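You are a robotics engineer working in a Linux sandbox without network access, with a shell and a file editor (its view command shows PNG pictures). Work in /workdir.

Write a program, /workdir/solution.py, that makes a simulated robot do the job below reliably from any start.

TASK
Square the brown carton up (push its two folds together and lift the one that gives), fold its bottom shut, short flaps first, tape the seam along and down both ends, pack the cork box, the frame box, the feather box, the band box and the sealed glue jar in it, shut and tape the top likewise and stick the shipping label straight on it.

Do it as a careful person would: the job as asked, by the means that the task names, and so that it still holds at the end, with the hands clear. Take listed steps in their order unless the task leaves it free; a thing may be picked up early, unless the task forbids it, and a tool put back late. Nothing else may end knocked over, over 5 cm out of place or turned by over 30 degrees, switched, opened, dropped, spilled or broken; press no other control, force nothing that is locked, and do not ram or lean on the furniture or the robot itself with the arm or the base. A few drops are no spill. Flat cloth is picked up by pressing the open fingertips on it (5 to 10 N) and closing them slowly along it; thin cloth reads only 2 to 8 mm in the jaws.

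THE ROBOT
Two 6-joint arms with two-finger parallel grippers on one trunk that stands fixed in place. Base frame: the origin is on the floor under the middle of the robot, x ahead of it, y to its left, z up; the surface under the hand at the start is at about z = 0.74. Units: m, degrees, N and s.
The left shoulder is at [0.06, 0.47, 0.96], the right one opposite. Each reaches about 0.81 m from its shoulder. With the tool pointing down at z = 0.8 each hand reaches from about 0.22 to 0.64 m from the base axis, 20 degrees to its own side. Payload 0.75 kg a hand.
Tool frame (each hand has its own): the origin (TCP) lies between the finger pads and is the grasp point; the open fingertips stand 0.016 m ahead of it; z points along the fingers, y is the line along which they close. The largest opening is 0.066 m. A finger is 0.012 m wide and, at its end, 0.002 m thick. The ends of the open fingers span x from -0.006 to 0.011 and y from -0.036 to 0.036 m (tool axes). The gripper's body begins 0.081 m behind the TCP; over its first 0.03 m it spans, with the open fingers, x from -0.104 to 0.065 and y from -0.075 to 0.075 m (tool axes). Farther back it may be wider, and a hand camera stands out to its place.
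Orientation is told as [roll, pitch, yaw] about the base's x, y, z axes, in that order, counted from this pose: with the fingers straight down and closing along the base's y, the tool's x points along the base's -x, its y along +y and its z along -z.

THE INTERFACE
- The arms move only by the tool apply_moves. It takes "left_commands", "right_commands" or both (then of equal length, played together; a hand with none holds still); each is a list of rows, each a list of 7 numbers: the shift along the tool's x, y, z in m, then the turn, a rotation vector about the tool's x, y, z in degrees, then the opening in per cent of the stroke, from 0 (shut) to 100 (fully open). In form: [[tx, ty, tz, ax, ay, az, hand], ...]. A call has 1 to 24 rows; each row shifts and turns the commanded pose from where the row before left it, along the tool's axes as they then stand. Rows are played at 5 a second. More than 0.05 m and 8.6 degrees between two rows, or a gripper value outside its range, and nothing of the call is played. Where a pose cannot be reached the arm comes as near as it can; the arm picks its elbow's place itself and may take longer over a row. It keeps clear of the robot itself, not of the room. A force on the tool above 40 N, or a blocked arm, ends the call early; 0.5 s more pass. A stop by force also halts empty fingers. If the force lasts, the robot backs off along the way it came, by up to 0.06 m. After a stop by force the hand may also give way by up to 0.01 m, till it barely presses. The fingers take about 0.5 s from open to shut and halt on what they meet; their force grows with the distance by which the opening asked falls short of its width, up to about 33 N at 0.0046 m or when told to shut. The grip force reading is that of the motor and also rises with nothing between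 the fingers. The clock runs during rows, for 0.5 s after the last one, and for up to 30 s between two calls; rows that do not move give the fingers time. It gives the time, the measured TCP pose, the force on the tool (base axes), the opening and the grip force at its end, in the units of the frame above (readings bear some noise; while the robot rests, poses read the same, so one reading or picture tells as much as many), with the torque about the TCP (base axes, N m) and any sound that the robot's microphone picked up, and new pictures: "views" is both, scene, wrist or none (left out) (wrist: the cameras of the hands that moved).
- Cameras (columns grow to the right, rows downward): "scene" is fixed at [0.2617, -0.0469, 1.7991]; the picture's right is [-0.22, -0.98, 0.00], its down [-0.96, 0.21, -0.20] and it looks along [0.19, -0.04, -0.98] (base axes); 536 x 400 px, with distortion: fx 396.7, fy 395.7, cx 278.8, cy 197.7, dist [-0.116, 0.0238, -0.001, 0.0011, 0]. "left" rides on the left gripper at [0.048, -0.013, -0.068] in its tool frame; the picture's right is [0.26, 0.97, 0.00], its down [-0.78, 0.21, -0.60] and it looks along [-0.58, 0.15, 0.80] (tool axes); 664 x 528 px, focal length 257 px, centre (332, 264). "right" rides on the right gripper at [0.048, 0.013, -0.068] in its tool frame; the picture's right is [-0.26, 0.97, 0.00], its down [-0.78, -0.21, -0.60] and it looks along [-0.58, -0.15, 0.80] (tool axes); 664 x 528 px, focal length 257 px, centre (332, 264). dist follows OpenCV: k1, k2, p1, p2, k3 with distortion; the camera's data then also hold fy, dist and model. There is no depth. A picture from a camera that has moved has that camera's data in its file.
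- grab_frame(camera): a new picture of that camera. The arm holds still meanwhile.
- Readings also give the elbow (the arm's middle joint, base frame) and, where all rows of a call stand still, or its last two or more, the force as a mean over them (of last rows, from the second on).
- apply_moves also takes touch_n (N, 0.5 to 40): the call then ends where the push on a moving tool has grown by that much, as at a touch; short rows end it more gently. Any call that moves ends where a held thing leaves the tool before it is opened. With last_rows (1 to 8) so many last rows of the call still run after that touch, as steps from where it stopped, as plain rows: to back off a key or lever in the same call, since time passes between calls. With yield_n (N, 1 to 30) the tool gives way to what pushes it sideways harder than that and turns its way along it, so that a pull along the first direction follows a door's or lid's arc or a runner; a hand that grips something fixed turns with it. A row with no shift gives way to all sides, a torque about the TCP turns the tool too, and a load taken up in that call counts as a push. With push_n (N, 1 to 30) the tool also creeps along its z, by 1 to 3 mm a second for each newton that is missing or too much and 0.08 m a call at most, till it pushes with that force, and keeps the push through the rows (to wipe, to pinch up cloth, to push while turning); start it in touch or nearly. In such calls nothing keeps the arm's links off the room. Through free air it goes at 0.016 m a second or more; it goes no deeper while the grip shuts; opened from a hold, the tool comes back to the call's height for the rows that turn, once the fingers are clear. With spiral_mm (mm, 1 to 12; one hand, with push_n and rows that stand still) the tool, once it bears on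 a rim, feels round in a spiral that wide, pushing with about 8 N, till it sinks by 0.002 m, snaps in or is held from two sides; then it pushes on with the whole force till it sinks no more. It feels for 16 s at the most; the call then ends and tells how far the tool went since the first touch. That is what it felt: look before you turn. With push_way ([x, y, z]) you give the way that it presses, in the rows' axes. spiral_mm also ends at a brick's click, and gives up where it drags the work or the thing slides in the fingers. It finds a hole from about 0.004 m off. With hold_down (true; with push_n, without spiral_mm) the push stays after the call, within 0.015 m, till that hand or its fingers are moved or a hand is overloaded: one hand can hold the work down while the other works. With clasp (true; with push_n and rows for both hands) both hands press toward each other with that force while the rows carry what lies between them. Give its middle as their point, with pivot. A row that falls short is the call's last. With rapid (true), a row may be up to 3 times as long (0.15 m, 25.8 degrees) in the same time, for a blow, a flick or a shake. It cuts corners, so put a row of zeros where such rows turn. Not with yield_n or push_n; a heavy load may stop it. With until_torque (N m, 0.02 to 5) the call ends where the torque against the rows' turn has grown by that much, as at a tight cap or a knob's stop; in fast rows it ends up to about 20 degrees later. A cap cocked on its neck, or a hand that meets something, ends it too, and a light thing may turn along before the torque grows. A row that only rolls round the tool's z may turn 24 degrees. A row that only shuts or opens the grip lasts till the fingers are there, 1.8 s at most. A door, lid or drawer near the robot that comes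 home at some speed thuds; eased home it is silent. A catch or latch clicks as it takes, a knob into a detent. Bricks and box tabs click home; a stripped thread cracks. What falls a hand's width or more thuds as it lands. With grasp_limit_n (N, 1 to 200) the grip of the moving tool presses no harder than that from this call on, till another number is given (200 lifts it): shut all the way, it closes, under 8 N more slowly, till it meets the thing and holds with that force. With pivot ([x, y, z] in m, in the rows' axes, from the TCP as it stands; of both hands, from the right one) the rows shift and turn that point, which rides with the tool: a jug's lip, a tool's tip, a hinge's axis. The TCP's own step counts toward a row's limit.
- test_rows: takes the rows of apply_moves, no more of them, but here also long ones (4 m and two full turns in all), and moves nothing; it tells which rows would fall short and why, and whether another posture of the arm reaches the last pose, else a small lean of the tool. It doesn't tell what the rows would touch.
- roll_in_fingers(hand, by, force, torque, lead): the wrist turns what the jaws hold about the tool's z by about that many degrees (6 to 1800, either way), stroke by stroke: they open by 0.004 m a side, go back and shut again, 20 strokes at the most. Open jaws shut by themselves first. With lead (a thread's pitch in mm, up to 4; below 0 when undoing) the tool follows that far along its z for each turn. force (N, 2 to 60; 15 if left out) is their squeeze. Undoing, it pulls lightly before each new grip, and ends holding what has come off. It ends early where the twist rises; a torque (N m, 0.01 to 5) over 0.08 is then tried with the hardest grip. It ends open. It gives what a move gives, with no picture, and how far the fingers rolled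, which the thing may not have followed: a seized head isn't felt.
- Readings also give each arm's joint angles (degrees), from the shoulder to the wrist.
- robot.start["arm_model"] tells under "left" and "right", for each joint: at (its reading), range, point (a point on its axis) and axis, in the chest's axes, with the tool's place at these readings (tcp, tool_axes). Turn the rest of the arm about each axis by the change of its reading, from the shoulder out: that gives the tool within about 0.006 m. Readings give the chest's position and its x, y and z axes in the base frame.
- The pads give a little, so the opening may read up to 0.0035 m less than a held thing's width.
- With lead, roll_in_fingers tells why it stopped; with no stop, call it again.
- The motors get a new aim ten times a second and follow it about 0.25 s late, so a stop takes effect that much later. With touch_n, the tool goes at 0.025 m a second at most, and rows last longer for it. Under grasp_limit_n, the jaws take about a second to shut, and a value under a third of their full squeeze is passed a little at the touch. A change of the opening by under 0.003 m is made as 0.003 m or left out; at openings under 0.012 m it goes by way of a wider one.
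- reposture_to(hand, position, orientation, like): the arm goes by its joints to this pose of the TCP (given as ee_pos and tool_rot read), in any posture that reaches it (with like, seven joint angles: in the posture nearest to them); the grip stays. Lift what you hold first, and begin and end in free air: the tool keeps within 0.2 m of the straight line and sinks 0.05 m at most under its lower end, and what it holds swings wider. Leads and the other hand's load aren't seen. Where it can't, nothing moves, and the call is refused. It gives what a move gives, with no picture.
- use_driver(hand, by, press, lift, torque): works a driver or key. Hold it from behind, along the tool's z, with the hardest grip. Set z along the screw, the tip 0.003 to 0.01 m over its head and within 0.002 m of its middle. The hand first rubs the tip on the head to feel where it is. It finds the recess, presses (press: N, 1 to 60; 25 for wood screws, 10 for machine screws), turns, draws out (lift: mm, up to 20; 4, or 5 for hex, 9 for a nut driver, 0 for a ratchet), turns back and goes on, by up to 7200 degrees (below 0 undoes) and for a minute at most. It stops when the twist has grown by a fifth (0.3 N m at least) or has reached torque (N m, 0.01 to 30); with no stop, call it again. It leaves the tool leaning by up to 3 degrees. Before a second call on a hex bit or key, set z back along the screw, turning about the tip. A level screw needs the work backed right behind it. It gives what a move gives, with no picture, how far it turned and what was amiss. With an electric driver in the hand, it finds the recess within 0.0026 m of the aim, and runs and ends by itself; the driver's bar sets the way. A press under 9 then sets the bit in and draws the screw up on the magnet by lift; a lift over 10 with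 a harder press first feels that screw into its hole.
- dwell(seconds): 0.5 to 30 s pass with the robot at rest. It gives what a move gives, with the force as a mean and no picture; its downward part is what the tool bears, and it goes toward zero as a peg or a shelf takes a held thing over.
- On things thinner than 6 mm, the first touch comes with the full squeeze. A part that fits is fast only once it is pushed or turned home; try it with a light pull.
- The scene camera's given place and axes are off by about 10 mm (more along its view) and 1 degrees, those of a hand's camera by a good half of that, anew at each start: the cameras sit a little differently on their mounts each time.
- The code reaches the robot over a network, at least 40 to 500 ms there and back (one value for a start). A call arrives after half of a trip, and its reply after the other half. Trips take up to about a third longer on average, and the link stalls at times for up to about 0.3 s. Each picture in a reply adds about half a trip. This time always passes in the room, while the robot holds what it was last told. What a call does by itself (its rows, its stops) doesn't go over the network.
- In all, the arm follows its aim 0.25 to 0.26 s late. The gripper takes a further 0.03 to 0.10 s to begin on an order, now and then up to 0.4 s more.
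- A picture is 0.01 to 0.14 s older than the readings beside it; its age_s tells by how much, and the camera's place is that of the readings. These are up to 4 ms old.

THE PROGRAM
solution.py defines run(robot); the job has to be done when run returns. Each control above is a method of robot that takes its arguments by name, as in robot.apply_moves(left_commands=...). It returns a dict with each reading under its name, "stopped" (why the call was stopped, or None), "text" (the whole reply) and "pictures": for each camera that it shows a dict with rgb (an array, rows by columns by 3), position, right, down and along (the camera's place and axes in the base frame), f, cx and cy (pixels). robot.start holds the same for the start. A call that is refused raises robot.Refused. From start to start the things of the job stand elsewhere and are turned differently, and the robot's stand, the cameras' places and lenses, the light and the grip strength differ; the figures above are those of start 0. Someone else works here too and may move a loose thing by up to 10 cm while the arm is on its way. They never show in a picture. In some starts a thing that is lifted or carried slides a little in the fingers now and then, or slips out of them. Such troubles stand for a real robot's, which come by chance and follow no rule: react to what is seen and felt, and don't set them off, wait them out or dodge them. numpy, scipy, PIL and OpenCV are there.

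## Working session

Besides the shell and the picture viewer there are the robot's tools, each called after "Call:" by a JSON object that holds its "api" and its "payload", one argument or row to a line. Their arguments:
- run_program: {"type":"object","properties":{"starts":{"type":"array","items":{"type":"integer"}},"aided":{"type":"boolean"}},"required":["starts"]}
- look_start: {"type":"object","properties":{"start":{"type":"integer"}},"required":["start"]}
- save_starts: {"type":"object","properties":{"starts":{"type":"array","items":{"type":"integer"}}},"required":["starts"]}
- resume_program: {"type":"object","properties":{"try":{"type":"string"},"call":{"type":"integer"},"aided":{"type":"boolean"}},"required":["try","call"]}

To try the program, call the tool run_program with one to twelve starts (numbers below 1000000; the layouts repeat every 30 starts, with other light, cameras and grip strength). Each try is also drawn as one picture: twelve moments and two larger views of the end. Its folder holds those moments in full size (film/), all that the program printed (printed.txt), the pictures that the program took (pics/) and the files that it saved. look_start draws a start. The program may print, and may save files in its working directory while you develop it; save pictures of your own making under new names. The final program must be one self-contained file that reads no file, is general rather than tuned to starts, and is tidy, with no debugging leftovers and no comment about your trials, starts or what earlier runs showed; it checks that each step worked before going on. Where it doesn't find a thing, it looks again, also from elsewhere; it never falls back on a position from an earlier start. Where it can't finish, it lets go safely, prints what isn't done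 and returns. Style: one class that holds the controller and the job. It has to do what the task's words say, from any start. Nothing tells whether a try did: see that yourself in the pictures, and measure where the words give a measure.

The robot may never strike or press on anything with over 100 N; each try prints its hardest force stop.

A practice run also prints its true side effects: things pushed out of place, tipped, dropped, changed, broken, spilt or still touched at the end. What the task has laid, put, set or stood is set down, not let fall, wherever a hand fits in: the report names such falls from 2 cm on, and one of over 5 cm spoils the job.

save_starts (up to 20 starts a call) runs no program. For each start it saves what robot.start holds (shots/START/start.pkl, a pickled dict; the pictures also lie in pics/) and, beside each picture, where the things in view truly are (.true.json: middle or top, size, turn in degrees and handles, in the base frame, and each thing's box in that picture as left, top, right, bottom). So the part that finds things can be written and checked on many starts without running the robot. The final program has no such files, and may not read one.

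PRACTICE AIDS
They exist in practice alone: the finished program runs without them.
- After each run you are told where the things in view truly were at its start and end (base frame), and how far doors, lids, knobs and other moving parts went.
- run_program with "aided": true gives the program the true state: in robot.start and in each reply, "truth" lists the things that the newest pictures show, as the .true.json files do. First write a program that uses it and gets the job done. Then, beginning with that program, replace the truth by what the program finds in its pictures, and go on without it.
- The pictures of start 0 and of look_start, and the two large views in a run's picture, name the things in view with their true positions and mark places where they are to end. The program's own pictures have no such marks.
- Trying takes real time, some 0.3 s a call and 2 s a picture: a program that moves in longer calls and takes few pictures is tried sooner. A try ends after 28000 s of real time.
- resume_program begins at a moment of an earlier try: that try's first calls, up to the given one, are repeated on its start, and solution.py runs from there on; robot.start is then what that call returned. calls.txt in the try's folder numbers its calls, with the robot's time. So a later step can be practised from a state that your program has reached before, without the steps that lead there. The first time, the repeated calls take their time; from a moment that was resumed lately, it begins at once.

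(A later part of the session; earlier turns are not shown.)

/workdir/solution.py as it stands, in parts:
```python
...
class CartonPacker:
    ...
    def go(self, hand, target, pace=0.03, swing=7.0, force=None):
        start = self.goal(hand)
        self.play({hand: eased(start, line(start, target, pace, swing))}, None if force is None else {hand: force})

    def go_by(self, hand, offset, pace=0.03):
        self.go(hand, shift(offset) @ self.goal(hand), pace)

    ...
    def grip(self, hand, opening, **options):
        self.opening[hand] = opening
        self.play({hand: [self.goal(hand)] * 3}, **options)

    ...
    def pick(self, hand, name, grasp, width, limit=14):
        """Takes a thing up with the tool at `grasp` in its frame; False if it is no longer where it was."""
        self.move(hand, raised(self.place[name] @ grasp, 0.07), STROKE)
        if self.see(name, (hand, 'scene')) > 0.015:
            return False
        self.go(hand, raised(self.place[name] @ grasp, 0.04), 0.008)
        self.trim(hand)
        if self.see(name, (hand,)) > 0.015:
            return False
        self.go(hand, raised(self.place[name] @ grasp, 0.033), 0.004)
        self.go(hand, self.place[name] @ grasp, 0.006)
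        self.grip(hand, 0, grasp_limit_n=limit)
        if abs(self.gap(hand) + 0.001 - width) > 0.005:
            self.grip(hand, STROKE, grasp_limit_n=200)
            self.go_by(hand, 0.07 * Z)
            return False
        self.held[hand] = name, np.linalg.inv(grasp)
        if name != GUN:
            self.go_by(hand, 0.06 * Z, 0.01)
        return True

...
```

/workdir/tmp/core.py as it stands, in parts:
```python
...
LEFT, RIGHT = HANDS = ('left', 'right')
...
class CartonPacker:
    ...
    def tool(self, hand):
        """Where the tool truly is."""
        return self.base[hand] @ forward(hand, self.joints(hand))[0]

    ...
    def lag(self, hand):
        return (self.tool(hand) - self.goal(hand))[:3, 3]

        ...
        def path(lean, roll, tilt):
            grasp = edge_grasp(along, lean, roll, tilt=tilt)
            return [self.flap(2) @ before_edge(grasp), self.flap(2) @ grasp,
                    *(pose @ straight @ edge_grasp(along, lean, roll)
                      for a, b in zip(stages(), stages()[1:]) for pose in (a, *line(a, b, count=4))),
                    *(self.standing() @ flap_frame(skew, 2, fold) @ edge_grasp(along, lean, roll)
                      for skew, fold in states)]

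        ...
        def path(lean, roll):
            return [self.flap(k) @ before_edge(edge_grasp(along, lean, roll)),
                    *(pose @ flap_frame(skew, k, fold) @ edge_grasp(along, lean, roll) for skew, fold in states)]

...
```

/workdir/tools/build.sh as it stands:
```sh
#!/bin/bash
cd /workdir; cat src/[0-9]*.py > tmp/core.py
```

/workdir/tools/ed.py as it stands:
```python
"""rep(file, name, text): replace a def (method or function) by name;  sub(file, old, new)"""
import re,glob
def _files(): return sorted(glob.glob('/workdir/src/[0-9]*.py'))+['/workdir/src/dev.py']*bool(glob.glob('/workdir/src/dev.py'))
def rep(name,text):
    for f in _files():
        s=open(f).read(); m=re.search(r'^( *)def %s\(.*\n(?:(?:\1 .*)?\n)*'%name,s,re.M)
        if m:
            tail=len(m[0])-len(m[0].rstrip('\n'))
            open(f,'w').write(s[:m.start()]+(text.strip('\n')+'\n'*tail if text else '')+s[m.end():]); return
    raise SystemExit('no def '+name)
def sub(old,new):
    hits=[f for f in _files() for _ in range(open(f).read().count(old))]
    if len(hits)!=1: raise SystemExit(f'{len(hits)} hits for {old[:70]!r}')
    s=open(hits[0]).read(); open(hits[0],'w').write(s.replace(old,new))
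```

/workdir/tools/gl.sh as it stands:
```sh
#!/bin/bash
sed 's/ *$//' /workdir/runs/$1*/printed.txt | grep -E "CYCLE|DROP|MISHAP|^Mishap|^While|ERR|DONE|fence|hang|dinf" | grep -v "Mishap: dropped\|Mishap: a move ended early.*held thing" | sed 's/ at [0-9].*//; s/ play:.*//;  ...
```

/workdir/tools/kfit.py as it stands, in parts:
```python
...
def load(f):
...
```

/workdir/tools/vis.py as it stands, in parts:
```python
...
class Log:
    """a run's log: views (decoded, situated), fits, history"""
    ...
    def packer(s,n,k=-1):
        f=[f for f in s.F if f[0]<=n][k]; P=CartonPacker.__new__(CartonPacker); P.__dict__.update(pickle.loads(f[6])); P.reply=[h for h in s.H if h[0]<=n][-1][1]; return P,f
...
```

```bash
cd /workdir && cat src/40_motion.py
```

```text
class CartonPacker:
    """Drives both arms, keeps track of the things on the table and does the job."""

    def __init__(self, robot):
        self.robot = robot
        self.reply = robot.start
        self.random = np.random.default_rng(0)
        # What the calibration finds.
        self.offset = {hand: np.zeros(6) for hand in HANDS}
        self.base = {hand: np.eye(4) for hand in HANDS}
        self.mount = {camera: np.eye(4) for camera in (*HANDS, 'scene')}
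        self.gains = {camera: np.ones(3) / 255 for camera in self.mount}
        # What each arm has been told; for one that is adrift, the pose that its rows count from is only guessed.
        self.sent, self.adrift = {}, set()
        self.guess_commands()
        self.aim = {hand: self.joints(hand) for hand in HANDS}
        self.drift, self.strain, self.bias = ({hand: np.zeros(6) for hand in HANDS} for _ in range(3))
        self.force = {hand: np.zeros(3) for hand in HANDS}
        self.opening = {hand: STROKE for hand in HANDS}
        self.sounds = []
        # The room.
        self.table = 0.74
        self.edges = vec(0.15, 0.55)
        self.fixtures = [*STAND]
        self.parking = {hand: parking_pose(hand, vec(*robot.start['pictures']['scene']['position'])) for hand in HANDS}
        self.unknown = [block((0.6, 0, 0.8), (0.8, 2, 0.12)), block((0.85, 0, 0.9), (0.34, 2, 0.3))]
        self.place = {}
        self.held = {}
        self.bends = np.r_[2.0, np.zeros(8)]
        self.fallen = {}
        self.packed = []
        self.gun_rest = None
        self.rise = 0.0
        self.strip_laid = False

    # ------------------------------------------------------------------ readings

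    def read_pose(self, hand):
        pose = shift(self.reply[hand + '_ee_pos'])
        pose[:3, :3] = Rotation.from_euler('xyz', self.reply[hand + '_tool_rot'], degrees=True).as_matrix()
        return pose @ turn(Y, 180)

    def joints(self, hand):
        """True joint angles; the pose reading is finer than the joint readings wherever the two agree."""
        coarse = np.delete(np.array(self.reply[hand + '_joint angles'], float), 2)
        fine = inverse(hand, self.read_pose(hand), 1 if coarse[4] > 0 else -1)
        return (fine if np.abs(fine - coarse).max() < 1 else coarse) + self.offset[hand]

    def tool(self, hand):
        """Where the tool truly is."""
        return self.base[hand] @ forward(hand, self.joints(hand))[0]

    def goal(self, hand):
        """Where the tool is meant to be."""
        return self.base[hand] @ forward(hand, self.aim[hand])[0]

    def lag(self, hand):
        return (self.tool(hand) - self.goal(hand))[:3, 3]

    def posture(self, hand, poses, bend=None):
        return inverse(hand, np.linalg.inv(self.base[hand]) @ poses, bend or np.sign(self.aim[hand][4]))

    def leeway(self, hand, q):
        """How far postures are from the joints' ends and from a straight elbow or wrist, roughly in degrees."""
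        read = q - self.offset[hand]
        ends, bent = np.minimum(read - LIMITS[0], LIMITS[1] - read), np.minimum(np.abs(q), np.abs(read))
        rolls = 2 * sin(bent[..., 4]) * np.abs(ends[..., [3, 5]]).min(-1)
        margins = ends.min(-1), rolls, 0.7 * (bent[..., 2] - 21), 1.5 * bent[..., 4] - 7
        return np.nan_to_num(np.min(margins, 0), nan=-99)

    def gap(self, hand):
        return self.reply[hand + '_grip_width']

    # ------------------------------------------------------------------ moving

    def command(self, hand, q, force):
        """The pose to send for the joints to rest at q with a force, despite their give and their friction."""
        sag, friction = slack(hand, q)
        name, grip = self.held.get(hand, (None, None))
        lever = forward(hand, q)[0][:3, :3] @ (grip[:3, 3] if name == GUN else FINGERTIP)
        wrench = np.r_[force, np.cross(lever, force)]
        if name == GUN:
            wrench += 3 * np.r_[Z, np.cross(0.36 * lever, Z)]
            friction[1] += 0.1
        strain = jacobian(hand, q).T @ wrench / STIFFNESS + self.bias[hand]
        travel = q - self.aim[hand] + strain - self.strain[hand]
        self.aim[hand], self.strain[hand] = q, strain
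        self.drift[hand] = np.clip(self.drift[hand] + travel / 0.15, -1, 1)
        return forward(hand, q - self.offset[hand] + friction * self.drift[hand] - sag + strain)[0]

    def guess_commands(self):
        """At the start and after a stop, the robot counts its rows from poses that keep the arms where they are."""
        for hand in HANDS:
            q = self.joints(hand) - self.offset[hand]
            self.sent[hand] = forward(hand, q - slack(hand, q)[0])[0]
        self.adrift = set(HANDS)

    def play(self, paths, forces=None, **options):
        """Leads hands through poses, five a second, with `forces` as their last push or one for each pose."""
        count = max(map(len, paths.values()))
        postures = {hand: self.posture(hand, np.array([*path] + [path[-1]] * (count - len(path))))
                    for hand, path in paths.items()}
        for hand, q in postures.items():
            jump = np.abs(np.diff([self.aim[hand], *q], axis=0)).max()
            low, high = LIMITS + self.offset[hand]
            if not (((q > low - 3) & (q < high + 3)).all() and jump < 90):
                raise RuntimeError(f'the {hand} arm cannot reach')
        pushes = {hand: (forces or {}).get(hand, self.force[hand]) for hand in paths}
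        pushes = {hand: push if push.ndim > 1 else np.linspace(self.force[hand], push, count + 1)[1:]
                  for hand, push in pushes.items()}
        rows = [{hand: self.sent[hand] for hand in paths}]
        for k in range(count):
            swing = max(np.abs(postures[hand][k] - self.aim[hand]).max() for hand in paths)
            last, poses = rows[-1], {hand: self.command(hand, postures[hand][k], pushes[hand][k]) for hand in paths}
            parts = max(int(swing / 13) + 1, *(len(line(last[hand], poses[hand], 0.045, 8)) for hand in paths))
            rows += [dict(zip(paths, row)) for row in zip(*(line(last[h], poses[h], count=parts) for h in paths))]
        self.force.update({hand: push[-1] for hand, push in pushes.items()})
        self.send(rows[1:], **options)

    def send(self, rows, **options):
        """Sends poses as relative rows, in as many calls as it takes."""
        while rows:
            commands = {hand + '_commands': [] for hand in rows[0]}
            for row in rows[:24]:
                for hand, pose in row.items():
                    step = [*between(self.sent[hand], pose), 100 * min(self.opening[hand] / STROKE, 1)]
                    commands[hand + '_commands'].append([float(value) for value in step])
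                    self.sent[hand] = pose
            self.reply = self.robot.apply_moves(**commands, **options)
            self.sounds += re.findall(r'\b(?:rip|snap)\b', self.reply['text'])
            stopped, last = self.reply['stopped'], re.search(r'row (\d+)', self.reply['text'])
            played = min(int(last[1]) if last else 24, len(rows))
            if stopped:
                self.guess_commands()
                if 'held thing' not in stopped or any(map(self.has_lost, HANDS)):
                    self.forget_aims()
                    raise RuntimeError(f'a move ended early ({stopped})')
                # A flap that slides off the fingers is reported as a thing let go: carry on from there.
                onward = [line(self.sent[hand], pose, count=4) for hand, pose in rows[played - 1].items()]
                rows[played:played] = [dict(zip(rows[0], poses)) for poses in zip(*onward)]
            elif 'out of reach' in self.reply['text']:
                self.sent.update(rows[played - 1])
                self.adrift.update(rows[0])
                self.forget_aims()
                raise RuntimeError('a pose is out of reach')
            rows = rows[played if stopped else 24:]

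    def forget_aims(self):
        """Takes the arms as they stand."""
        for hand in HANDS:
            self.aim[hand], self.force[hand] = self.joints(hand), np.zeros(3)
            self.drift[hand], self.strain[hand], self.bias[hand] = np.zeros((3, 6))

    def clamped(self, hand):
        """Whether a hand that is told to shut has something between its fingers."""
        return self.opening[hand] == 0 and self.gap(hand) > 0.0006

    def has_lost(self, hand):
        name = self.held.get(hand, (None,))[0]
        return name is not None and self.gap(hand) < {LABEL: -1, CARTON: 0.0006}.get(name, 0.012)

    def go(self, hand, target, pace=0.03, swing=7.0, force=None):
        start = self.goal(hand)
        self.play({hand: eased(start, line(start, target, pace, swing))}, None if force is None else {hand: force})

    def go_by(self, hand, offset, pace=0.03):
        self.go(hand, shift(offset) @ self.goal(hand), pace)

    def go_both(self, targets, pace=0.02, swing=6.0, forces=None):
        count = max(len(line(self.goal(hand), pose, pace, swing)) for hand, pose in targets.items())
        self.play({hand: line(self.goal(hand), pose, count=count) for hand, pose in targets.items()}, forces)

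    def press(self, hand, force, rows=5):
        self.play({hand: [self.goal(hand)] * rows}, {hand: force})

    def grip(self, hand, opening, **options):
        self.opening[hand] = opening
        self.play({hand: [self.goal(hand)] * 3}, **options)

    def trim(self, *hands):
        """Makes up for what free arms stand off their aims."""
        for hand in hands:
            self.bias[hand] = np.clip(self.bias[hand] + self.aim[hand] - self.joints(hand), -2.5, 2.5)
        self.play({hand: [self.goal(hand)] * 2 for hand in hands})

    def wait(self, seconds):
        self.reply = self.robot.dwell(seconds=seconds)

    # ------------------------------------------------------------------ keeping clear

    def pose_of(self, name):
        for hand, (held, grip) in self.held.items():
            if held == name:
                return self.tool(hand) @ grip
        return self.place[name]

    def holds(self, name):
        return any(held == name for held, _ in self.held.values())

    def parts(self, name, bends=None):
        """A thing's boxes by their colour, in its own frame."""
        if name == CARTON:
            return {'card': carton_panels(self.bends if bends is None else bends)}
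        return (HELD_SHAPES if self.holds(name) else SHAPES)[name]

    def body(self, name):
        return np.concatenate(list(self.parts(name).values()))

    def obstacles(self, skip=()):
        """The boxes of all that stands in the room, the carton's last."""
        names = sorted((name for name in self.place if name not in (*skip, *self.packed)), key=CARTON.__eq__)
        return np.concatenate([self.fixtures + self.unknown, *(self.pose_of(name) @ self.body(name) for name in names)])

    def carried(self, hand, opening=None):
        """Spheres round a hand and what it holds, in the tool's frame."""
        spheres = hand_spheres(self.opening[hand] if opening is None else opening)
        if hand in self.held:
            name, grip = self.held[hand]
            points = wireframe(grip @ self.body(name))
            spheres = np.vstack([spheres, np.c_[points, np.full(len(points), 0.002)]])
        return spheres

    def gauge(self, hand, opening=None, skip=(), working=False):
        """A function that gives, for postures, the room to each obstacle, the table, the other arm and the shoulder.

        The fingers of a working hand may touch the table and the carton.
        """
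        other = OTHER[hand]
        skip = [*skip, *(name for name, _ in self.held.values())]
        boxes, carried = self.obstacles(skip), self.carried(hand, opening)
        touchable = slice(len(self.obstacles([*skip, CARTON])), -2)
        (others,), other_radii = arm_spheres(other, self.aim[other][None], self.carried(other))

        def room(q):
            centres, radii = arm_spheres(hand, q, carried)
            squares = (centres ** 2).sum(-1)[..., None] + (others ** 2).sum(-1) - 2 * centres @ others.T
            apart = (np.sqrt(np.abs(squares)) - other_radii).min(-1) + (1 if other in skip else -0.008)
            above = centres[..., 2] - self.table + (TABLE in skip)
            own = norm((centres - shoulder(hand))[..., :2]) - 0.11 + (np.arange(len(radii)) >= len(carried))
            own = np.minimum(own, distance(arm_spheres(hand, q - self.offset[hand], carried)[0], STAND)[..., 0])
            gaps = np.dstack([distance(centres, boxes), above, apart, own]) - radii[:, None]
            gaps[:, :FINGER_SPHERES, touchable] += working
            return gaps.min(1)
        return room

    def margins(self, hand, poses, skip):
        """The margin (degrees or millimetres) with which an open hand can come down on each of many poses."""
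        q = self.posture(hand, np.array([raised(poses, height) for height in np.linspace(0, 0.07, 4)]), 1)
        margins, room = np.minimum(self.leeway(hand, q).min(0), 20), self.gauge(hand, STROKE, skip, working=True)
        for k in zip(*np.nonzero(margins > 0)):
            margins[k] = min(margins[k], 1000 * room(q[(slice(None), *k)]).min())
        return margins

    def choose(self, hand, paths, costs=0.0, opening=None, skip=(), bend=1, enough=14):
        """Index and margin (degrees or millimetres) of the path that is easiest to reach and keeps clearest."""
        q = self.posture(hand, np.array(paths), bend)
        jumps = np.abs(np.diff(q, axis=1, prepend=q[:, :1])).max((1, 2))
        margins = np.where(jumps > 150, -99, np.minimum(self.leeway(hand, q).min(1), enough))
        room, checked = self.gauge(hand, opening, skip, working=True), margins <= -99
        while True:
            k = np.argmax(np.minimum(margins, 10 * margins - 45) - costs)
            if checked[k]:
                return k, margins[k]
            margins[k], checked[k] = min(margins[k], 1000 * room(q[k]).min()), True

    def best(self, hand, options, path, cost=None, **settings):
        """The option, a tuple of arguments for `path` and `cost`, whose path suits a hand best."""
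        options = list(options)
        costs = np.array([cost(*option) if cost else 0 for option in options])
        k, margin = self.choose(hand, [path(*option) for option in options], costs, **settings)
        if margin < -4:
            raise RuntimeError(f'the {hand} hand has no room to work')
        return options[k]

    def route(self, hand, end):
        """Postures through which the arm gets to `end` with room to spare."""
        start, room = self.aim[hand], self.gauge(hand)
        ends = np.array([start, end])
        tight, tools = room(ends), forward(hand, ends)[0][:, :3, 3]

        def free(a, b):
            q = np.linspace(a, b, int(np.abs((b - a) * (1, 1, 1, 0.4, 0.5, 0.4)).max() / 2) + 2)
            away = norm(forward(hand, q)[0][:, None, :3, 3] - tools)
            need = np.minimum((tight - 0.003 + 0.12 * np.maximum(away[..., None] - 0.03, 0)).min(1), 0.03)
            return all((room(q[k::4]) > need[k::4]).all() for k in range(min(4, len(q))))

        if free(start, end):
            return [end]
        trees = [[[start]], [[end]]]
        for k in range(500):
            spread = vec(12, 10, 12, 15, 15, 20) * (0.5 + k / 100)
            via = start + (end - start) * self.random.choice([0, 0.5, 1]) + self.random.normal(size=6) * spread
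            via[1] -= spread[1]
            if self.leeway(hand, via) < 4 or via[4] * start[4] < 0 or room(via[None]).min() < min(0.02, tight.min()):
                continue
            links = [next((branch + [via] for branch in tree[:1] + tree[:0:-1][:3] if free(branch[-1], via)), None)
                     for tree in trees]
            if all(links):
                return links[0][1:] + links[1][-2::-1]
            for tree, link in zip(trees, links):
                if link:
                    tree.append(link)
        raise RuntimeError(f'the {hand} arm finds no free way')

    def reposture(self, hand, q):
        """Sends an arm to a posture by its joints; its rows then count from there."""
        pose = self.command(hand, q, 0 * Z)
        angles = Rotation.from_matrix((pose @ turn(Y, 180))[:3, :3]).as_euler('xyz', degrees=True)
        self.reply = self.robot.reposture_to(hand=hand, position=pose[:3, 3].tolist(), orientation=angles.tolist(),
                                             like=np.insert(q, 2, 0).tolist())
        self.sent[hand] = pose
        self.adrift.discard(hand)

    def travel(self, hand, end):
        """Takes an arm through free air to a posture."""
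        self.bias[hand] = np.zeros(6)
        if end[4] * self.aim[hand][4] < 0:
            aloft = vec(10, -20, 95, 0, -25 * np.sign(end[4]), 0)
            self.travel(hand, aloft)
            self.reposture(hand, aloft * (1, 1, 1, 1, -1, 1))
        path, start = [], self.aim[hand]
        pace = 0.025 if hand in self.held else 0.038
        for stop in self.route(hand, end):
            poses = forward(hand, np.linspace(start, stop, 11))[0]
            steps = np.array([between(a, b) for a, b in zip(poses, poses[1:])]) * 10
            count = max(norm(steps[:, :3]).max() / pace, norm(steps[:, 3:]).max() / 7, np.abs(stop - start).max() / 12)
            poses = self.base[hand] @ forward(hand, np.linspace(start, stop, int(count) + 2))[0]
            path, start = path + eased(poses[0], poses[1:]), stop
        self.play({hand: path})
        if hand in self.adrift:
            self.reposture(hand, end)

    def move(self, hand, target, opening=None, bend=1):
        """Takes a tool through free air to a pose."""
        end = self.posture(hand, target, bend)
        if self.leeway(hand, end) < -3:
            raise RuntimeError(f'the {hand} arm cannot reach')
        if opening is not None:
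            self.opening[hand] = opening
        self.travel(hand, end)

    def park(self, *hands):
        for hand in hands:
            if norm(between(self.goal(hand), self.parking[hand])) > 0.01:
                self.move(hand, self.parking[hand])

    def withdraw(self, hand):
        """Draws a hand away from whatever it is close to, along the clearest way."""
        if self.force[hand].any():
            self.press(hand, 0 * Z)
        room = self.gauge(hand)
        for _ in range(4):
            if room(self.aim[hand][None]).min() > 0.015:
                return
            tool, options = self.goal(hand), []
            slants = [unit(heading(azimuth) + rise * Z) for azimuth in range(0, 360, 30) for rise in (0.1, 1)]
            for way in (Z, -tool[:3, 2], *slants):
                path = line(tool, shift(0.05 * way) @ tool, 0.008)
                q = self.posture(hand, np.array(path))
                if self.leeway(hand, q).min() > min(self.leeway(hand, self.aim[hand]), 3) - 1:
                    options.append((np.minimum(room(q).min(1), 0.02).mean() + 0.006 * way[2], path))
            if options:
                self.play({hand: max(options, key=first)[1]})

    def stand_back(self, *hands):
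        for hand in hands:
            self.withdraw(hand)
        self.park(*hands)
```

```bash
cd /workdir && for s in 338 339; do echo == $s; tools/gl.sh 129_start$s 60| cut -c1-150 ; done; cat exp/gfit.py; cat exp/main_gun.py
```

```text
== 338
  sh 7,-1,1 edges [0.26 0.31] fence -1.024 [-0.758] car
CYCLE 0 63
  DROP 75 tape gun 1 35 497,-610,970
  78 MISHAP cycle move travel
Mishap: a move ended early (stopped in row 6 (right hand): the force on the tool passed its limit
  112 MISHAP cycle take_gun pick go
CYCLE 1 160
  DROP 175 tape gun 1 11 468,-615,847
  178 MISHAP cycle put_gun_back lower go
CYCLE 2 224
CYCLE 3 245
  DROP 260 tape gun 4 11 473,-619,821
  263 MISHAP cycle put_gun_back lower go
CYCLE 4 310
  DROP 320 tape gun 1 36 506,-587,970
  323 MISHAP cycle move travel
Mishap: a move ended early (stopped in row 1 (right hand): the force on the tool passed its limit
  379 MISHAP cycle ready_gun slide_gun pick grip
While clearing the right hand: a pose is out of reach.
Mishap: the tape gun lies out of reach.
  474 MISHAP cycle ready_gun
ERR 476 RuntimeError('the tape gun lies out of reach') ['main', 'attempt', 'cycle', 'ready_gun']
== 339
  sh -1,-2,-2 edges [0.25  0.305] fence -0.740 [-0.842] car
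CYCLE 0 63
  DROP 76 tape gun 2 33 473,-510,963
  79 MISHAP cycle move travel
CYCLE 1 123
  DROP 138 tape gun 3 11 421,-509,823
  141 MISHAP cycle put_gun_back lower go
CYCLE 2 187
  DROP 195 tape gun 25 26 453,-572,956
  199 MISHAP cycle take_gun
CYCLE 3 243
  DROP 251 tape gun 1 26 430,-519,783
CYCLE 4 266
  DROP 278 tape gun 31 34 430,-510,876
  282 MISHAP cycle put_gun_back move travel
Mishap: a move ended early (stopped in row 2 (right hand): the force on the tool passed its limit
  315 MISHAP cycle take_gun pick grip
ALL DONE
ALL DONE 364
import sys; sys.path.insert(0,'tools')
from vis import *
ims=[]
run,lo,hi=sys.argv[1],int(sys.argv[2]),int(sys.argv[3])
L=Log(run); best={}; T={h[0]:h[1].get('time_s') for h in L.H}
for i,f in enumerate(L.F):
    if f[1]==GUN and lo<f[0]<hi and f[5][0]>best.get(f[0],(0,))[0]: best[f[0]]=(f[5][0],f)
for n,(s,f) in best.items():
    P,_=L.packer(n); P.held={}; P.place[GUN]=f[5][1]; V=[L.view(i) for i in f[2]]
    if len(V)==1 and V[0]['camera']=='scene': continue
    t=V[-1]['truth'].get('red tape gun',{})
    print(n,T[n],'%.2f'%s,len(V),apply(f[5][1],(-.1405,.0495,0)),'%.0f'%bearing(f[5][1][:3,0]),f[5][1][2,:3].round(2),['%.2f'%shown(V,c,apply(f[5][1],p)) for c,p in GUN_MARKS.items()],t.get('centre'),t.get('yaw'),t.get('tilt'))
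    ims+=[overlay(P,V[0 if len(V)<3 and V[0]['camera']!='scene' else -1],[GUN],False,300)]
sheet(ims[:15],5)

def main(P):
    P.survey()
    def cycle():
        P.ready_gun(); P.take_gun()
        real = P.place[CARTON]; P.place[CARTON] = shift((*WORK_SPOT, .866)) @ turn(Z, WORK_YAW)
        a = P.roller_at(-ON_WALL - 0.025, 0.03, -5); P.place[CARTON] = real
        P.move(RIGHT, a); P.put_gun_back()
    for i in range(5):
        print('CYCLE', i, P.robot.n); Dev.plan.clear(); P.attempt(cycle, 3)
    print('ALL DONE')
```

```bash
cd /workdir && tools/build.sh; python3 exp/gfit.py 129_start338 323 476 | cut -c1-170
```

```text
347 954.8 0.84 8 [ 0.4   -0.568  0.795] 10 [ 0.35 -0.94  0.02] ['1.00', '1.00'] [0.389, -0.565, 0.789] 8.0 90
370 1034.0 0.67 8 [ 0.372 -0.476  0.777] 36 [ 0.1  -0.01 -1.  ] ['1.00', '0.60'] [0.361, -0.474, 0.775] 34.0 172
373 1054.3 0.77 2 [ 0.37  -0.475  0.777] 35 [ 0.15 -0.03 -0.99] ['1.00', '0.55'] [0.361, -0.474, 0.775] 34.0 172
376 1059.0 0.76 1 [ 0.373 -0.474  0.774] 34 [ 0.15 -0.01 -0.99] ['1.00', '0.39'] [0.361, -0.474, 0.775] 34.0 172
408 1134.9 0.62 8 [ 0.366 -0.472  0.776] 36 [ 0.07 -0.01 -1.  ] ['1.00', '0.77'] [0.356, -0.47, 0.774] 34.0 172
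411 1153.9 0.76 2 [ 0.365 -0.471  0.777] 34 [ 0.15 -0.03 -0.99] ['1.00', '0.55'] [0.356, -0.47, 0.774] 34.0 172
413 1156.5 0.80 2 [ 0.366 -0.471  0.776] 34 [ 0.15 -0.01 -0.99] ['1.00', '0.56'] [0.356, -0.47, 0.774] 34.0 172
416 1160.9 0.87 1 [ 0.367 -0.471  0.774] 34 [ 0.16  0.01 -0.99] ['1.00', '0.28'] [0.356, -0.47, 0.774] 34.0 172
424 1177.5 0.68 2 [ 0.521 -0.627  0.768] 0 [ 0.08 -0.01 -1.  ] ['1.00', '0.22'] [0.509, -0.625, 0.767] 0.0 176
426 1181.8 0.73 2 [ 0.523 -0.627  0.767] 0 [ 0.07  0.02 -1.  ] ['1.00', '0.35'] [0.509, -0.625, 0.767] 0.0 176
429 1186.1 0.84 1 [ 0.524 -0.628  0.766] 0 [ 0.07  0.04 -1.  ] ['1.00', '0.42'] [0.509, -0.625, 0.767] 0.0 176
436 1201.9 0.74 2 [ 0.523 -0.628  0.767] 0 [ 0.07  0.03 -1.  ] ['1.00', '0.34'] [0.509, -0.625, 0.767] 0.0 176
439 1206.3 0.81 1 [ 0.524 -0.628  0.766] 0 [ 0.07  0.03 -1.  ] ['1.00', '0.40'] [0.509, -0.625, 0.767] 0.0 176
446 1221.8 0.72 2 [ 0.523 -0.627  0.767] 0 [ 0.07  0.02 -1.  ] ['1.00', '0.33'] [0.509, -0.625, 0.767] 0.0 176
449 1226.2 0.82 1 [ 0.524 -0.628  0.766] 0 [ 0.07  0.04 -1.  ] ['1.00', '0.39'] [0.509, -0.625, 0.767] 0.0 176
456 1242.5 0.75 2 [ 0.523 -0.628  0.766] 0 [ 0.07  0.03 -1.  ] ['1.00', '0.34'] [0.509, -0.625, 0.767] 0.0 176
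459 1246.9 0.82 1 [ 0.524 -0.628  0.765] 0 [ 0.07  0.04 -1.  ] ['1.00', '0.41'] [0.509, -0.625, 0.767] 0.0 176
466 1263.7 0.76 2 [ 0.524 -0.628  0.766] 0 [ 0.06  0.04 -1.  ] ['1.00', '0.34'] [0.509, -0.625, 0.767] 0.0 176
469 1268.1 0.81 1 [ 0.524 -0.628  0.766] 0 [ 0.07  0.04 -1.  ] ['1.00', '0.38'] [0.509, -0.625, 0.767] 0.0 176
```

View /workdir/tmp/a.png

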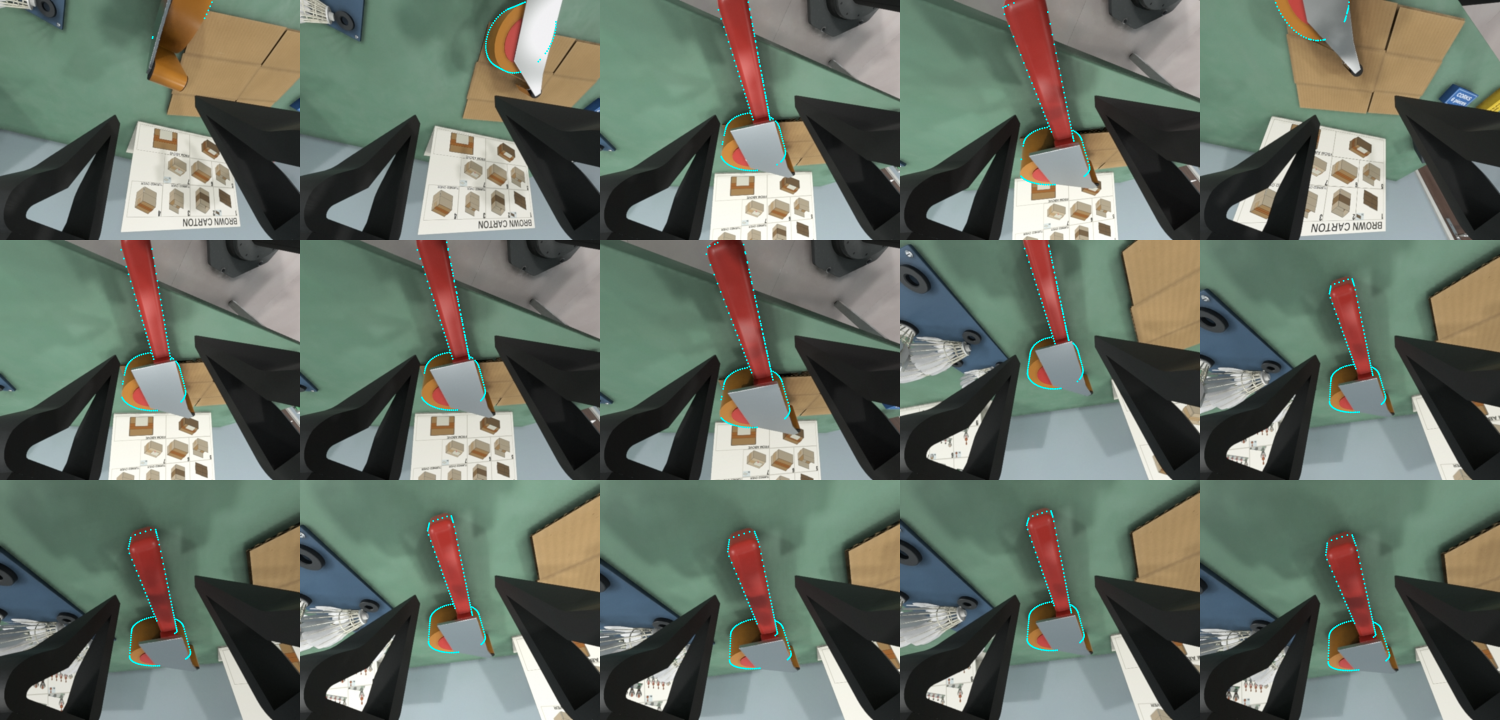

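```bash
cd /workdir && cat > exp/hist.py <<'E'
import sys; sys.path.insert(0,'tools')
from vis import *
L=Log(sys.argv[1]); lo,hi=int(sys.argv[2]),int(sys.argv[3])
for n,r,aim,st in L.H:
    if lo<=n<=hi:
        P,_=L.packer(n); P.reply=r; P.aim=aim
        h=sys.argv[4] if len(sys.argv)>4 else RIGHT
        print(n,st[-7:-2],'gap %.4f gN %.0f'%(r[h+'_grip_width'],r[h+'_gripper_force']),np.round(r[h+'_ft_force']),P.tool(h)[:3,3],P.tool(h)[:3,2].round(2),(P.lag(h)*1e3).round())
E
python3 exp/hist.py 129_start338 429 444 | cut -c1-220;python3 exp/hist.py 129_start338 376 379 | cut -c1-220; python3 exp/hist.py 129_start338 110 112 | cut -c1-220; python3 exp/hist.py 129_start339 312 315 | cut -c1-220; python3 exp/hist.py 129_start340 136 139 | cut -c1-220; grep -n "HANDLE\|GUN" src/20_shapes.py | cut -c1-160
```

```text
429 ['see', 'look', 'look', 'play', 'send'] gap 0.0656 gN 0 [ 5. -2. -4.] [ 0.401 -0.61   0.797] [ 0.25 -0.03 -0.97] [-1.  0.  2.]
430 ['right_gun', 'pick', 'go', 'play', 'send'] gap 0.0656 gN 0 [-0. -1.  2.] [ 0.401 -0.611  0.787] [ 0.24 -0.04 -0.97] [-1.  0.  1.]
431 ['right_gun', 'pick', 'go', 'play', 'send'] gap 0.0660 gN 1 [-11.   2.  29.] [ 0.403 -0.611  0.76 ] [ 0.25 -0.05 -0.97] [0. 0. 7.]
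432 ['right_gun', 'pick', 'grip', 'play', 'send'] gap 0.0532 gN 5 [-13.   9.  30.] [ 0.403 -0.604  0.759] [ 0.25 -0.04 -0.97] [0. 7. 6.]
433 ['right_gun', 'pick', 'grip', 'play', 'send'] gap 0.0660 gN 0 [-11.   3.  23.] [ 0.402 -0.61   0.76 ] [ 0.26 -0.04 -0.96] [-0.  1.  7.]
434 ['pick', 'go_by', 'go', 'play', 'send'] gap 0.0660 gN 0 [-1. -1. -6.] [ 0.402 -0.61   0.825] [ 0.25 -0.05 -0.97] [-0.  1.  2.]
435 ['pick', 'move', 'travel', 'play', 'send'] gap 0.0660 gN 0 [-5.  4.  1.] [ 0.403 -0.609  0.823] [ 0.26 -0.   -0.97] [ 1.  1. -0.]
436 ['see', 'look', 'look', 'play', 'send'] gap 0.0660 gN 0 [-4.  3.  2.] [ 0.404 -0.609  0.823] [ 0.26 -0.   -0.97] [ 1.  1. -0.]
437 ['right_gun', 'pick', 'go', 'play', 'send'] gap 0.0660 gN 0 [ 1. -1.  4.] [ 0.402 -0.61   0.794] [ 0.25  0.01 -0.97] [-0.  0. -1.]
438 ['right_gun', 'pick', 'trim', 'play', 'send'] gap 0.0660 gN 0 [ 0. -2. -2.] [ 0.401 -0.611  0.794] [ 0.25  0.01 -0.97] [-1. -1. -1.]
439 ['see', 'look', 'look', 'play', 'send'] gap 0.0660 gN 0 [ 1. -1. -2.] [ 0.401 -0.611  0.794] [ 0.25  0.01 -0.97] [-1. -1. -1.]
440 ['right_gun', 'pick', 'go', 'play', 'send'] gap 0.0660 gN 0 [ 2. -2.  3.] [ 0.404 -0.609  0.786] [ 0.26  0.01 -0.97] [ 1.  2. -0.]
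441 ['right_gun', 'pick', 'go', 'play', 'send'] gap 0.0656 gN 0 [-9.  2. 20.] [ 0.405 -0.611  0.759] [ 0.27  0.   -0.96] [ 2. -1.  5.]
442 ['right_gun', 'pick', 'grip', 'play', 'send'] gap 0.0438 gN 6 [-9.  4. 19.] [ 0.406 -0.611  0.759] [ 0.27 -0.   -0.96] [ 3. -1.  5.]
443 ['right_gun', 'pick', 'grip', 'play', 'send'] gap 0.0646 gN 0 [-6. -7. 16.] [ 0.405 -0.618  0.759] [ 0.28 -0.01 -0.96] [ 3. -8.  6.]
444 ['pick', 'go_by', 'go', 'play', 'send'] gap 0.0658 gN 0 [-2.  1. -6.] [ 0.404 -0.609  0.824] [ 0.26  0.   -0.97] [1. 2. 1.]
376 ['see', 'look', 'look', 'play', 'send'] gap 0.0658 gN 0 [ 4. -1. -3.] [ 0.288 -0.512  0.799] [ 0.24  0.19 -0.95] [ 1. -1. -1.]
377 ['slide_gun', 'pick', 'go', 'play', 'send'] gap 0.0658 gN 0 [ 1. -2.  4.] [ 0.29 -0.51  0.79] [ 0.26  0.18 -0.95] [-0.  0. -0.]
378 ['slide_gun', 'pick', 'go', 'play', 'send'] gap 0.0660 gN 1 [-11.  -3.  24.] [ 0.29  -0.51   0.759] [ 0.26  0.18 -0.95] [-0. -0.  1.]
379 ['slide_gun', 'pick', 'grip', 'play', 'send'] gap 0.0508 gN 0 [-2.  2. -0.] [ 0.289 -0.51   0.76 ] [ 0.27  0.16 -0.95] [-1.  0.  3.]
110 ['take_gun', 'pick', 'go', 'play', 'send'] gap 0.0660 gN 0 [ 5.  0. 13.] [ 0.4   -0.731  0.813] [ 0.67 -0.14 -0.73] [ 5. -2. 11.]
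111 ['take_gun', 'pick', 'go', 'play', 'send'] gap 0.0660 gN 0 [ 4. -2. -0.] [ 0.411 -0.735  0.801] [ 0.7  -0.15 -0.7 ] [15. -6. 32.]
312 ['see', 'look', 'look', 'play', 'send'] gap 0.0660 gN 0 [-6.  2.  4.] [ 0.452 -0.523  0.799] [ 0.61  0.19 -0.77] [1. 0. 0.]
313 ['take_gun', 'pick', 'go', 'play', 'send'] gap 0.0660 gN 0 [-4.  2.  4.] [ 0.453 -0.522  0.79 ] [ 0.61  0.21 -0.76] [ 1. -0.  1.]
314 ['take_gun', 'pick', 'go', 'play', 'send'] gap 0.0660 gN 0 [-4.  1.  5.] [ 0.452 -0.524  0.757] [ 0.61  0.2  -0.76] [ 1. -2.  0.]
315 ['take_gun', 'pick', 'grip', 'play', 'send'] gap 0.0217 gN 32 [ 2.  0. -1.] [ 0.454 -0.523  0.757] [ 0.62  0.21 -0.76] [ 3. -1.  1.]
136 ['slide_gun', 'pick', 'go', 'play', 'send'] gap 0.0650 gN 0 [-6. -0. 13.] [ 0.518 -0.736  0.773] [-0.12 -0.24 -0.96] [-1. -6. 10.]
137 ['slide_gun', 'pick', 'grip', 'play', 'send'] gap 0.0281 gN 21 [-2. -2. 12.] [ 0.522 -0.742  0.776] [-0.1  -0.26 -0.96] [  2. -12.  12.]
138 ['slide_gun', 'pick', 'grip', 'play', 'send'] gap 0.0621 gN 0 [-1.  0. -0.] [ 0.519 -0.741  0.773] [-0.12 -0.25 -0.96] [ -0. -11.   9.]
92:TABLE, CARTON, GUN, LABEL, FEEDER = 'table', 'carton', 'tape gun', 'shipping label', 'label feeder'
103:ROLL, ROLL_RADIUS, HANDLE = vec(-0.107, 0.0595, 0), 0.0537, vec(-0.2305, 0.0315, 0)
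104:SHAPES[GUN] = {
106:    'red': np.array([block(HANDLE, (0.129, 0.022, 0.028)), block(HANDLE, (0.129, 0.019, 0.031)),
112:RESTING = {GUN: 0.029, LABEL: 0.075, CARTON: 0.006, **{name: size[2] / 2 for name, size in SIZES.items()}}
114:FALLEN = {GUN: (turn(X, 180), turn(Y, -22) @ turn(X, -90), turn(Y, 48) @ turn(X, -90), turn(Y, -6) @ turn(X, 90)),
118:GUN_GRASP = shift((-0.186, 0.0315, -0.009)) @ pointing(0, 50, 180)
119:HANDLE_END = vec(-0.262, 0.0315, 0)
121:GUN_MARKS = {'red': np.linspace(HANDLE - 0.06 * X, HANDLE + 0.06 * X, 13),
123:GUN_SLIPS = (0, -0.015 * Z, 0.015 * X, -0.03 * Z, 0.03 * X, 0.02 * (X - Z), 0.05 * X)
142:GUN_SPOT, GUN_YAW = vec(0.56, -0.4), 35
196:HELD_SHAPES = {**SHAPES, LABEL: {'white': drooping_label()}, GUN: {
197:    'tape': np.array([*SHAPES[GUN]['tape'], *drum((0, 0, 0), ROLLER, 0.049, 4),
199:    'red': SHAPES[GUN]['red'],
200:    None: SHAPES[GUN][None][:2],Traceback (most recent call last):
  File "/workdir/exp/hist.py", line 8, in <module>
    print(n,st[-7:-2],'gap %.4f gN %.0f'%(r[h+'_grip_width'],r[h+'_gripper_force']),np.round(r[h+'_ft_force']),P.tool(h)[:3,3],P.tool(h)[:3,2].round(2),(P.lag(h)*1e3).round())
                                          ~^^^^^^^^^^^^^^^^^
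KeyError: 'right_grip_width'
Traceback (most recent call last):
  File "/workdir/exp/hist.py", line 8, in <module>
    print(n,st[-7:-2],'gap %.4f gN %.0f'%(r[h+'_grip_width'],r[h+'_gripper_force']),np.round(r[h+'_ft_force']),P.tool(h)[:3,3],P.tool(h)[:3,2].round(2),(P.lag(h)*1e3).round())
                                          ~^^^^^^^^^^^^^^^^^
KeyError: 'right_grip_width'
```

```bash
cd /workdir && cat tools/shrink.py; python3 tools/shrink.py >/dev/null; cat > exp/pk.py <<'E'
import sys,glob,pickle; sys.path.insert(0,'tmp')
from core import *
R=[]
for f in sorted(glob.glob('runs/1[012]*/log.pkl')):
    try: V,Fi,H=pickle.load(open(f,'rb'))
    except Exception as e: continue
    for a,b in zip(H,H[1:]):
        if a[3][-6:-4]==['pick','go'] and b[3][-6:-4]==['pick','grip'] and 'right_ft_force' in a[1] and 'right_ft_force' in b[1]:
            h=max(HANDS,key=lambda h:a[1][h+'_grip_width']-b[1][h+'_grip_width'])
            R.append((a[3][-7],a[1][h+'_ft_force'][2],b[1][h+'_ft_force'][2],bool(b[1]['stopped']),f[5:18],a[0]))
for k in {r[0] for r in R}:
    x=np.array([r[1:3] for r in R if r[0]==k]); print(k,len(x),np.percentile(x,(5,50,90,97,100),axis=0).T.round())
print([r for r in R if r[3] or r[1]>14])
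E
python3 exp/pk.py | cut -c1-2500
```

```text
"""re-encode big logs' pictures as JPEG so that they survive restarts"""
import glob,os,pickle,cv2
for f in glob.glob('/workdir/runs/*/log.pkl'):
    if os.path.getsize(f)>38e6:
        V,F,H=pickle.load(open(f,'rb'))
        for v in V: v['rgb']=cv2.imencode('.jpg',cv2.imdecode(v['rgb'],1),[1,90,cv2.IMWRITE_JPEG_SAMPLING_FACTOR,cv2.IMWRITE_JPEG_SAMPLING_FACTOR_444])[1]
        pickle.dump((V,F,H),open(f,'wb')); print(os.path.getsize(f)>>20,end=' ')
ferry 8 [[2. 3. 3. 4. 4.]
 [2. 3. 6. 6. 7.]]
right_gun 5 [[20. 23. 28. 29. 29.]
 [20. 24. 29. 30. 30.]]
take_gun 42 [[ 3.  4.  5.  6. 14.]
 [ 2.  4.  7.  9. 15.]]
slide_gun 6 [[ 4. 12. 20. 23. 24.]
 [ 0.  8. 12. 13. 13.]]
[('slide_gun', 24.2, -0.1, True, '129_start338/', 378), ('right_gun', 29.2, 30.1, False, '129_start338/', 431), ('right_gun', 19.6, 19.4, False, '129_start338/', 441), ('right_gun', 27.3, 27.8, False, '129_start338/', 451), ('right_gun', 21.2, 23.6, False, '129_start338/', 461), ('right_gun', 22.6, 21.8, False, '129_start338/', 471), ('take_gun', 4.6, -0.7, True, '129_start339/', 314), ('slide_gun', 15.1, 12.7, False, '129_start340/', 114)]
```

```bash
cd /workdir && python3 - <<'E'
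import sys; sys.path.insert(0,'tools')
from ed import *
sub("""        self.go(hand, self.place[name] @ grasp, 0.006)
        self.grip(hand, 0, grasp_limit_n=limit)
""","""        self.go(hand, self.place[name] @ grasp, 0.006)
        if self.reply[hand + '_ft_force'][2] > 15:  # Fingertips that bear on the table cannot shut.
            self.go_by(hand, (np.clip(self.lag(hand)[2], 0, 0.008) + 0.003) * Z)
        self.grip(hand, 0, grasp_limit_n=limit)
""")
E
cat tools/final.sh tools/mk.sh; tools/final.sh; python3 tools/lint.py; awk 'length>120' solution.py | head; wc solution.py; RETRY=1 tools/mk.sh; tail -5 solution.py | cut -c1-100; grep -n "^DROP\|^STOP\|^RETRY" solution.py
```

```text
#!/bin/bash
# the clean program: the sources without their traces
cd /workdir; tools/build.sh; grep -v '^ *self\.trace(' tmp/core.py > solution.py; python3 -m py_compile solution.py && grep -c trace solution.py; wc -l solution.py
#!/bin/bash
# mk.sh [stop] [run step]   (env RETRY=1)
cd /workdir; tools/build.sh; cat tmp/core.py src/dev.py > solution.py; echo "STOP=${1:-99}; RETRY=${RETRY:-0}; DROP='${DROP}'" >> solution.py
if [ -n "$2" ]; then python3 -c "
import pickle,zlib,sys
m=pickle.load(open('runs/$2/marks.pkl','rb'))[$3]; print('STATE=',repr(zlib.compress(pickle.dumps(m)))); print('resume at call',m[1],file=sys.stderr)" >> solution.py; fi
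python3 -m py_compile solution.py
0
2539 solution.py
long []
unused var search score 1101
unused var search score 1104
['def footprint(parts, colour, pose, radius=64):', 'inside = footprint(parts, colour, turn(Z, yaw) @ stance)', "print(f'While clearing the {hand} hand: {trouble}.')", "print(f'Mishap: {trouble}.')", 'print(f\'Gave up, because {trouble}. Not done: {", ".join(what for what, _ in steps[k:])}.\')', "print('The carton is packed, taped and labelled.')"]
  2539  15935 134068 solution.py
        else: P.marks[k + 1] = (k + 1, spy.n, P.state()); print('ALL DONE', spy.n)
    except Exception as e:
        print('ERR', spy.n, repr(e)[:200], [f'{f.name}:{f.lineno}' for f in traceback.extract_tb(e._
    print('END', time.strftime('%X'), 'cpu %d' % time.process_time(), 'pics', len(P.views), 'MB', re
STOP=99; RETRY=1; DROP=''
2678:STOP=99; RETRY=1; DROP=''
```

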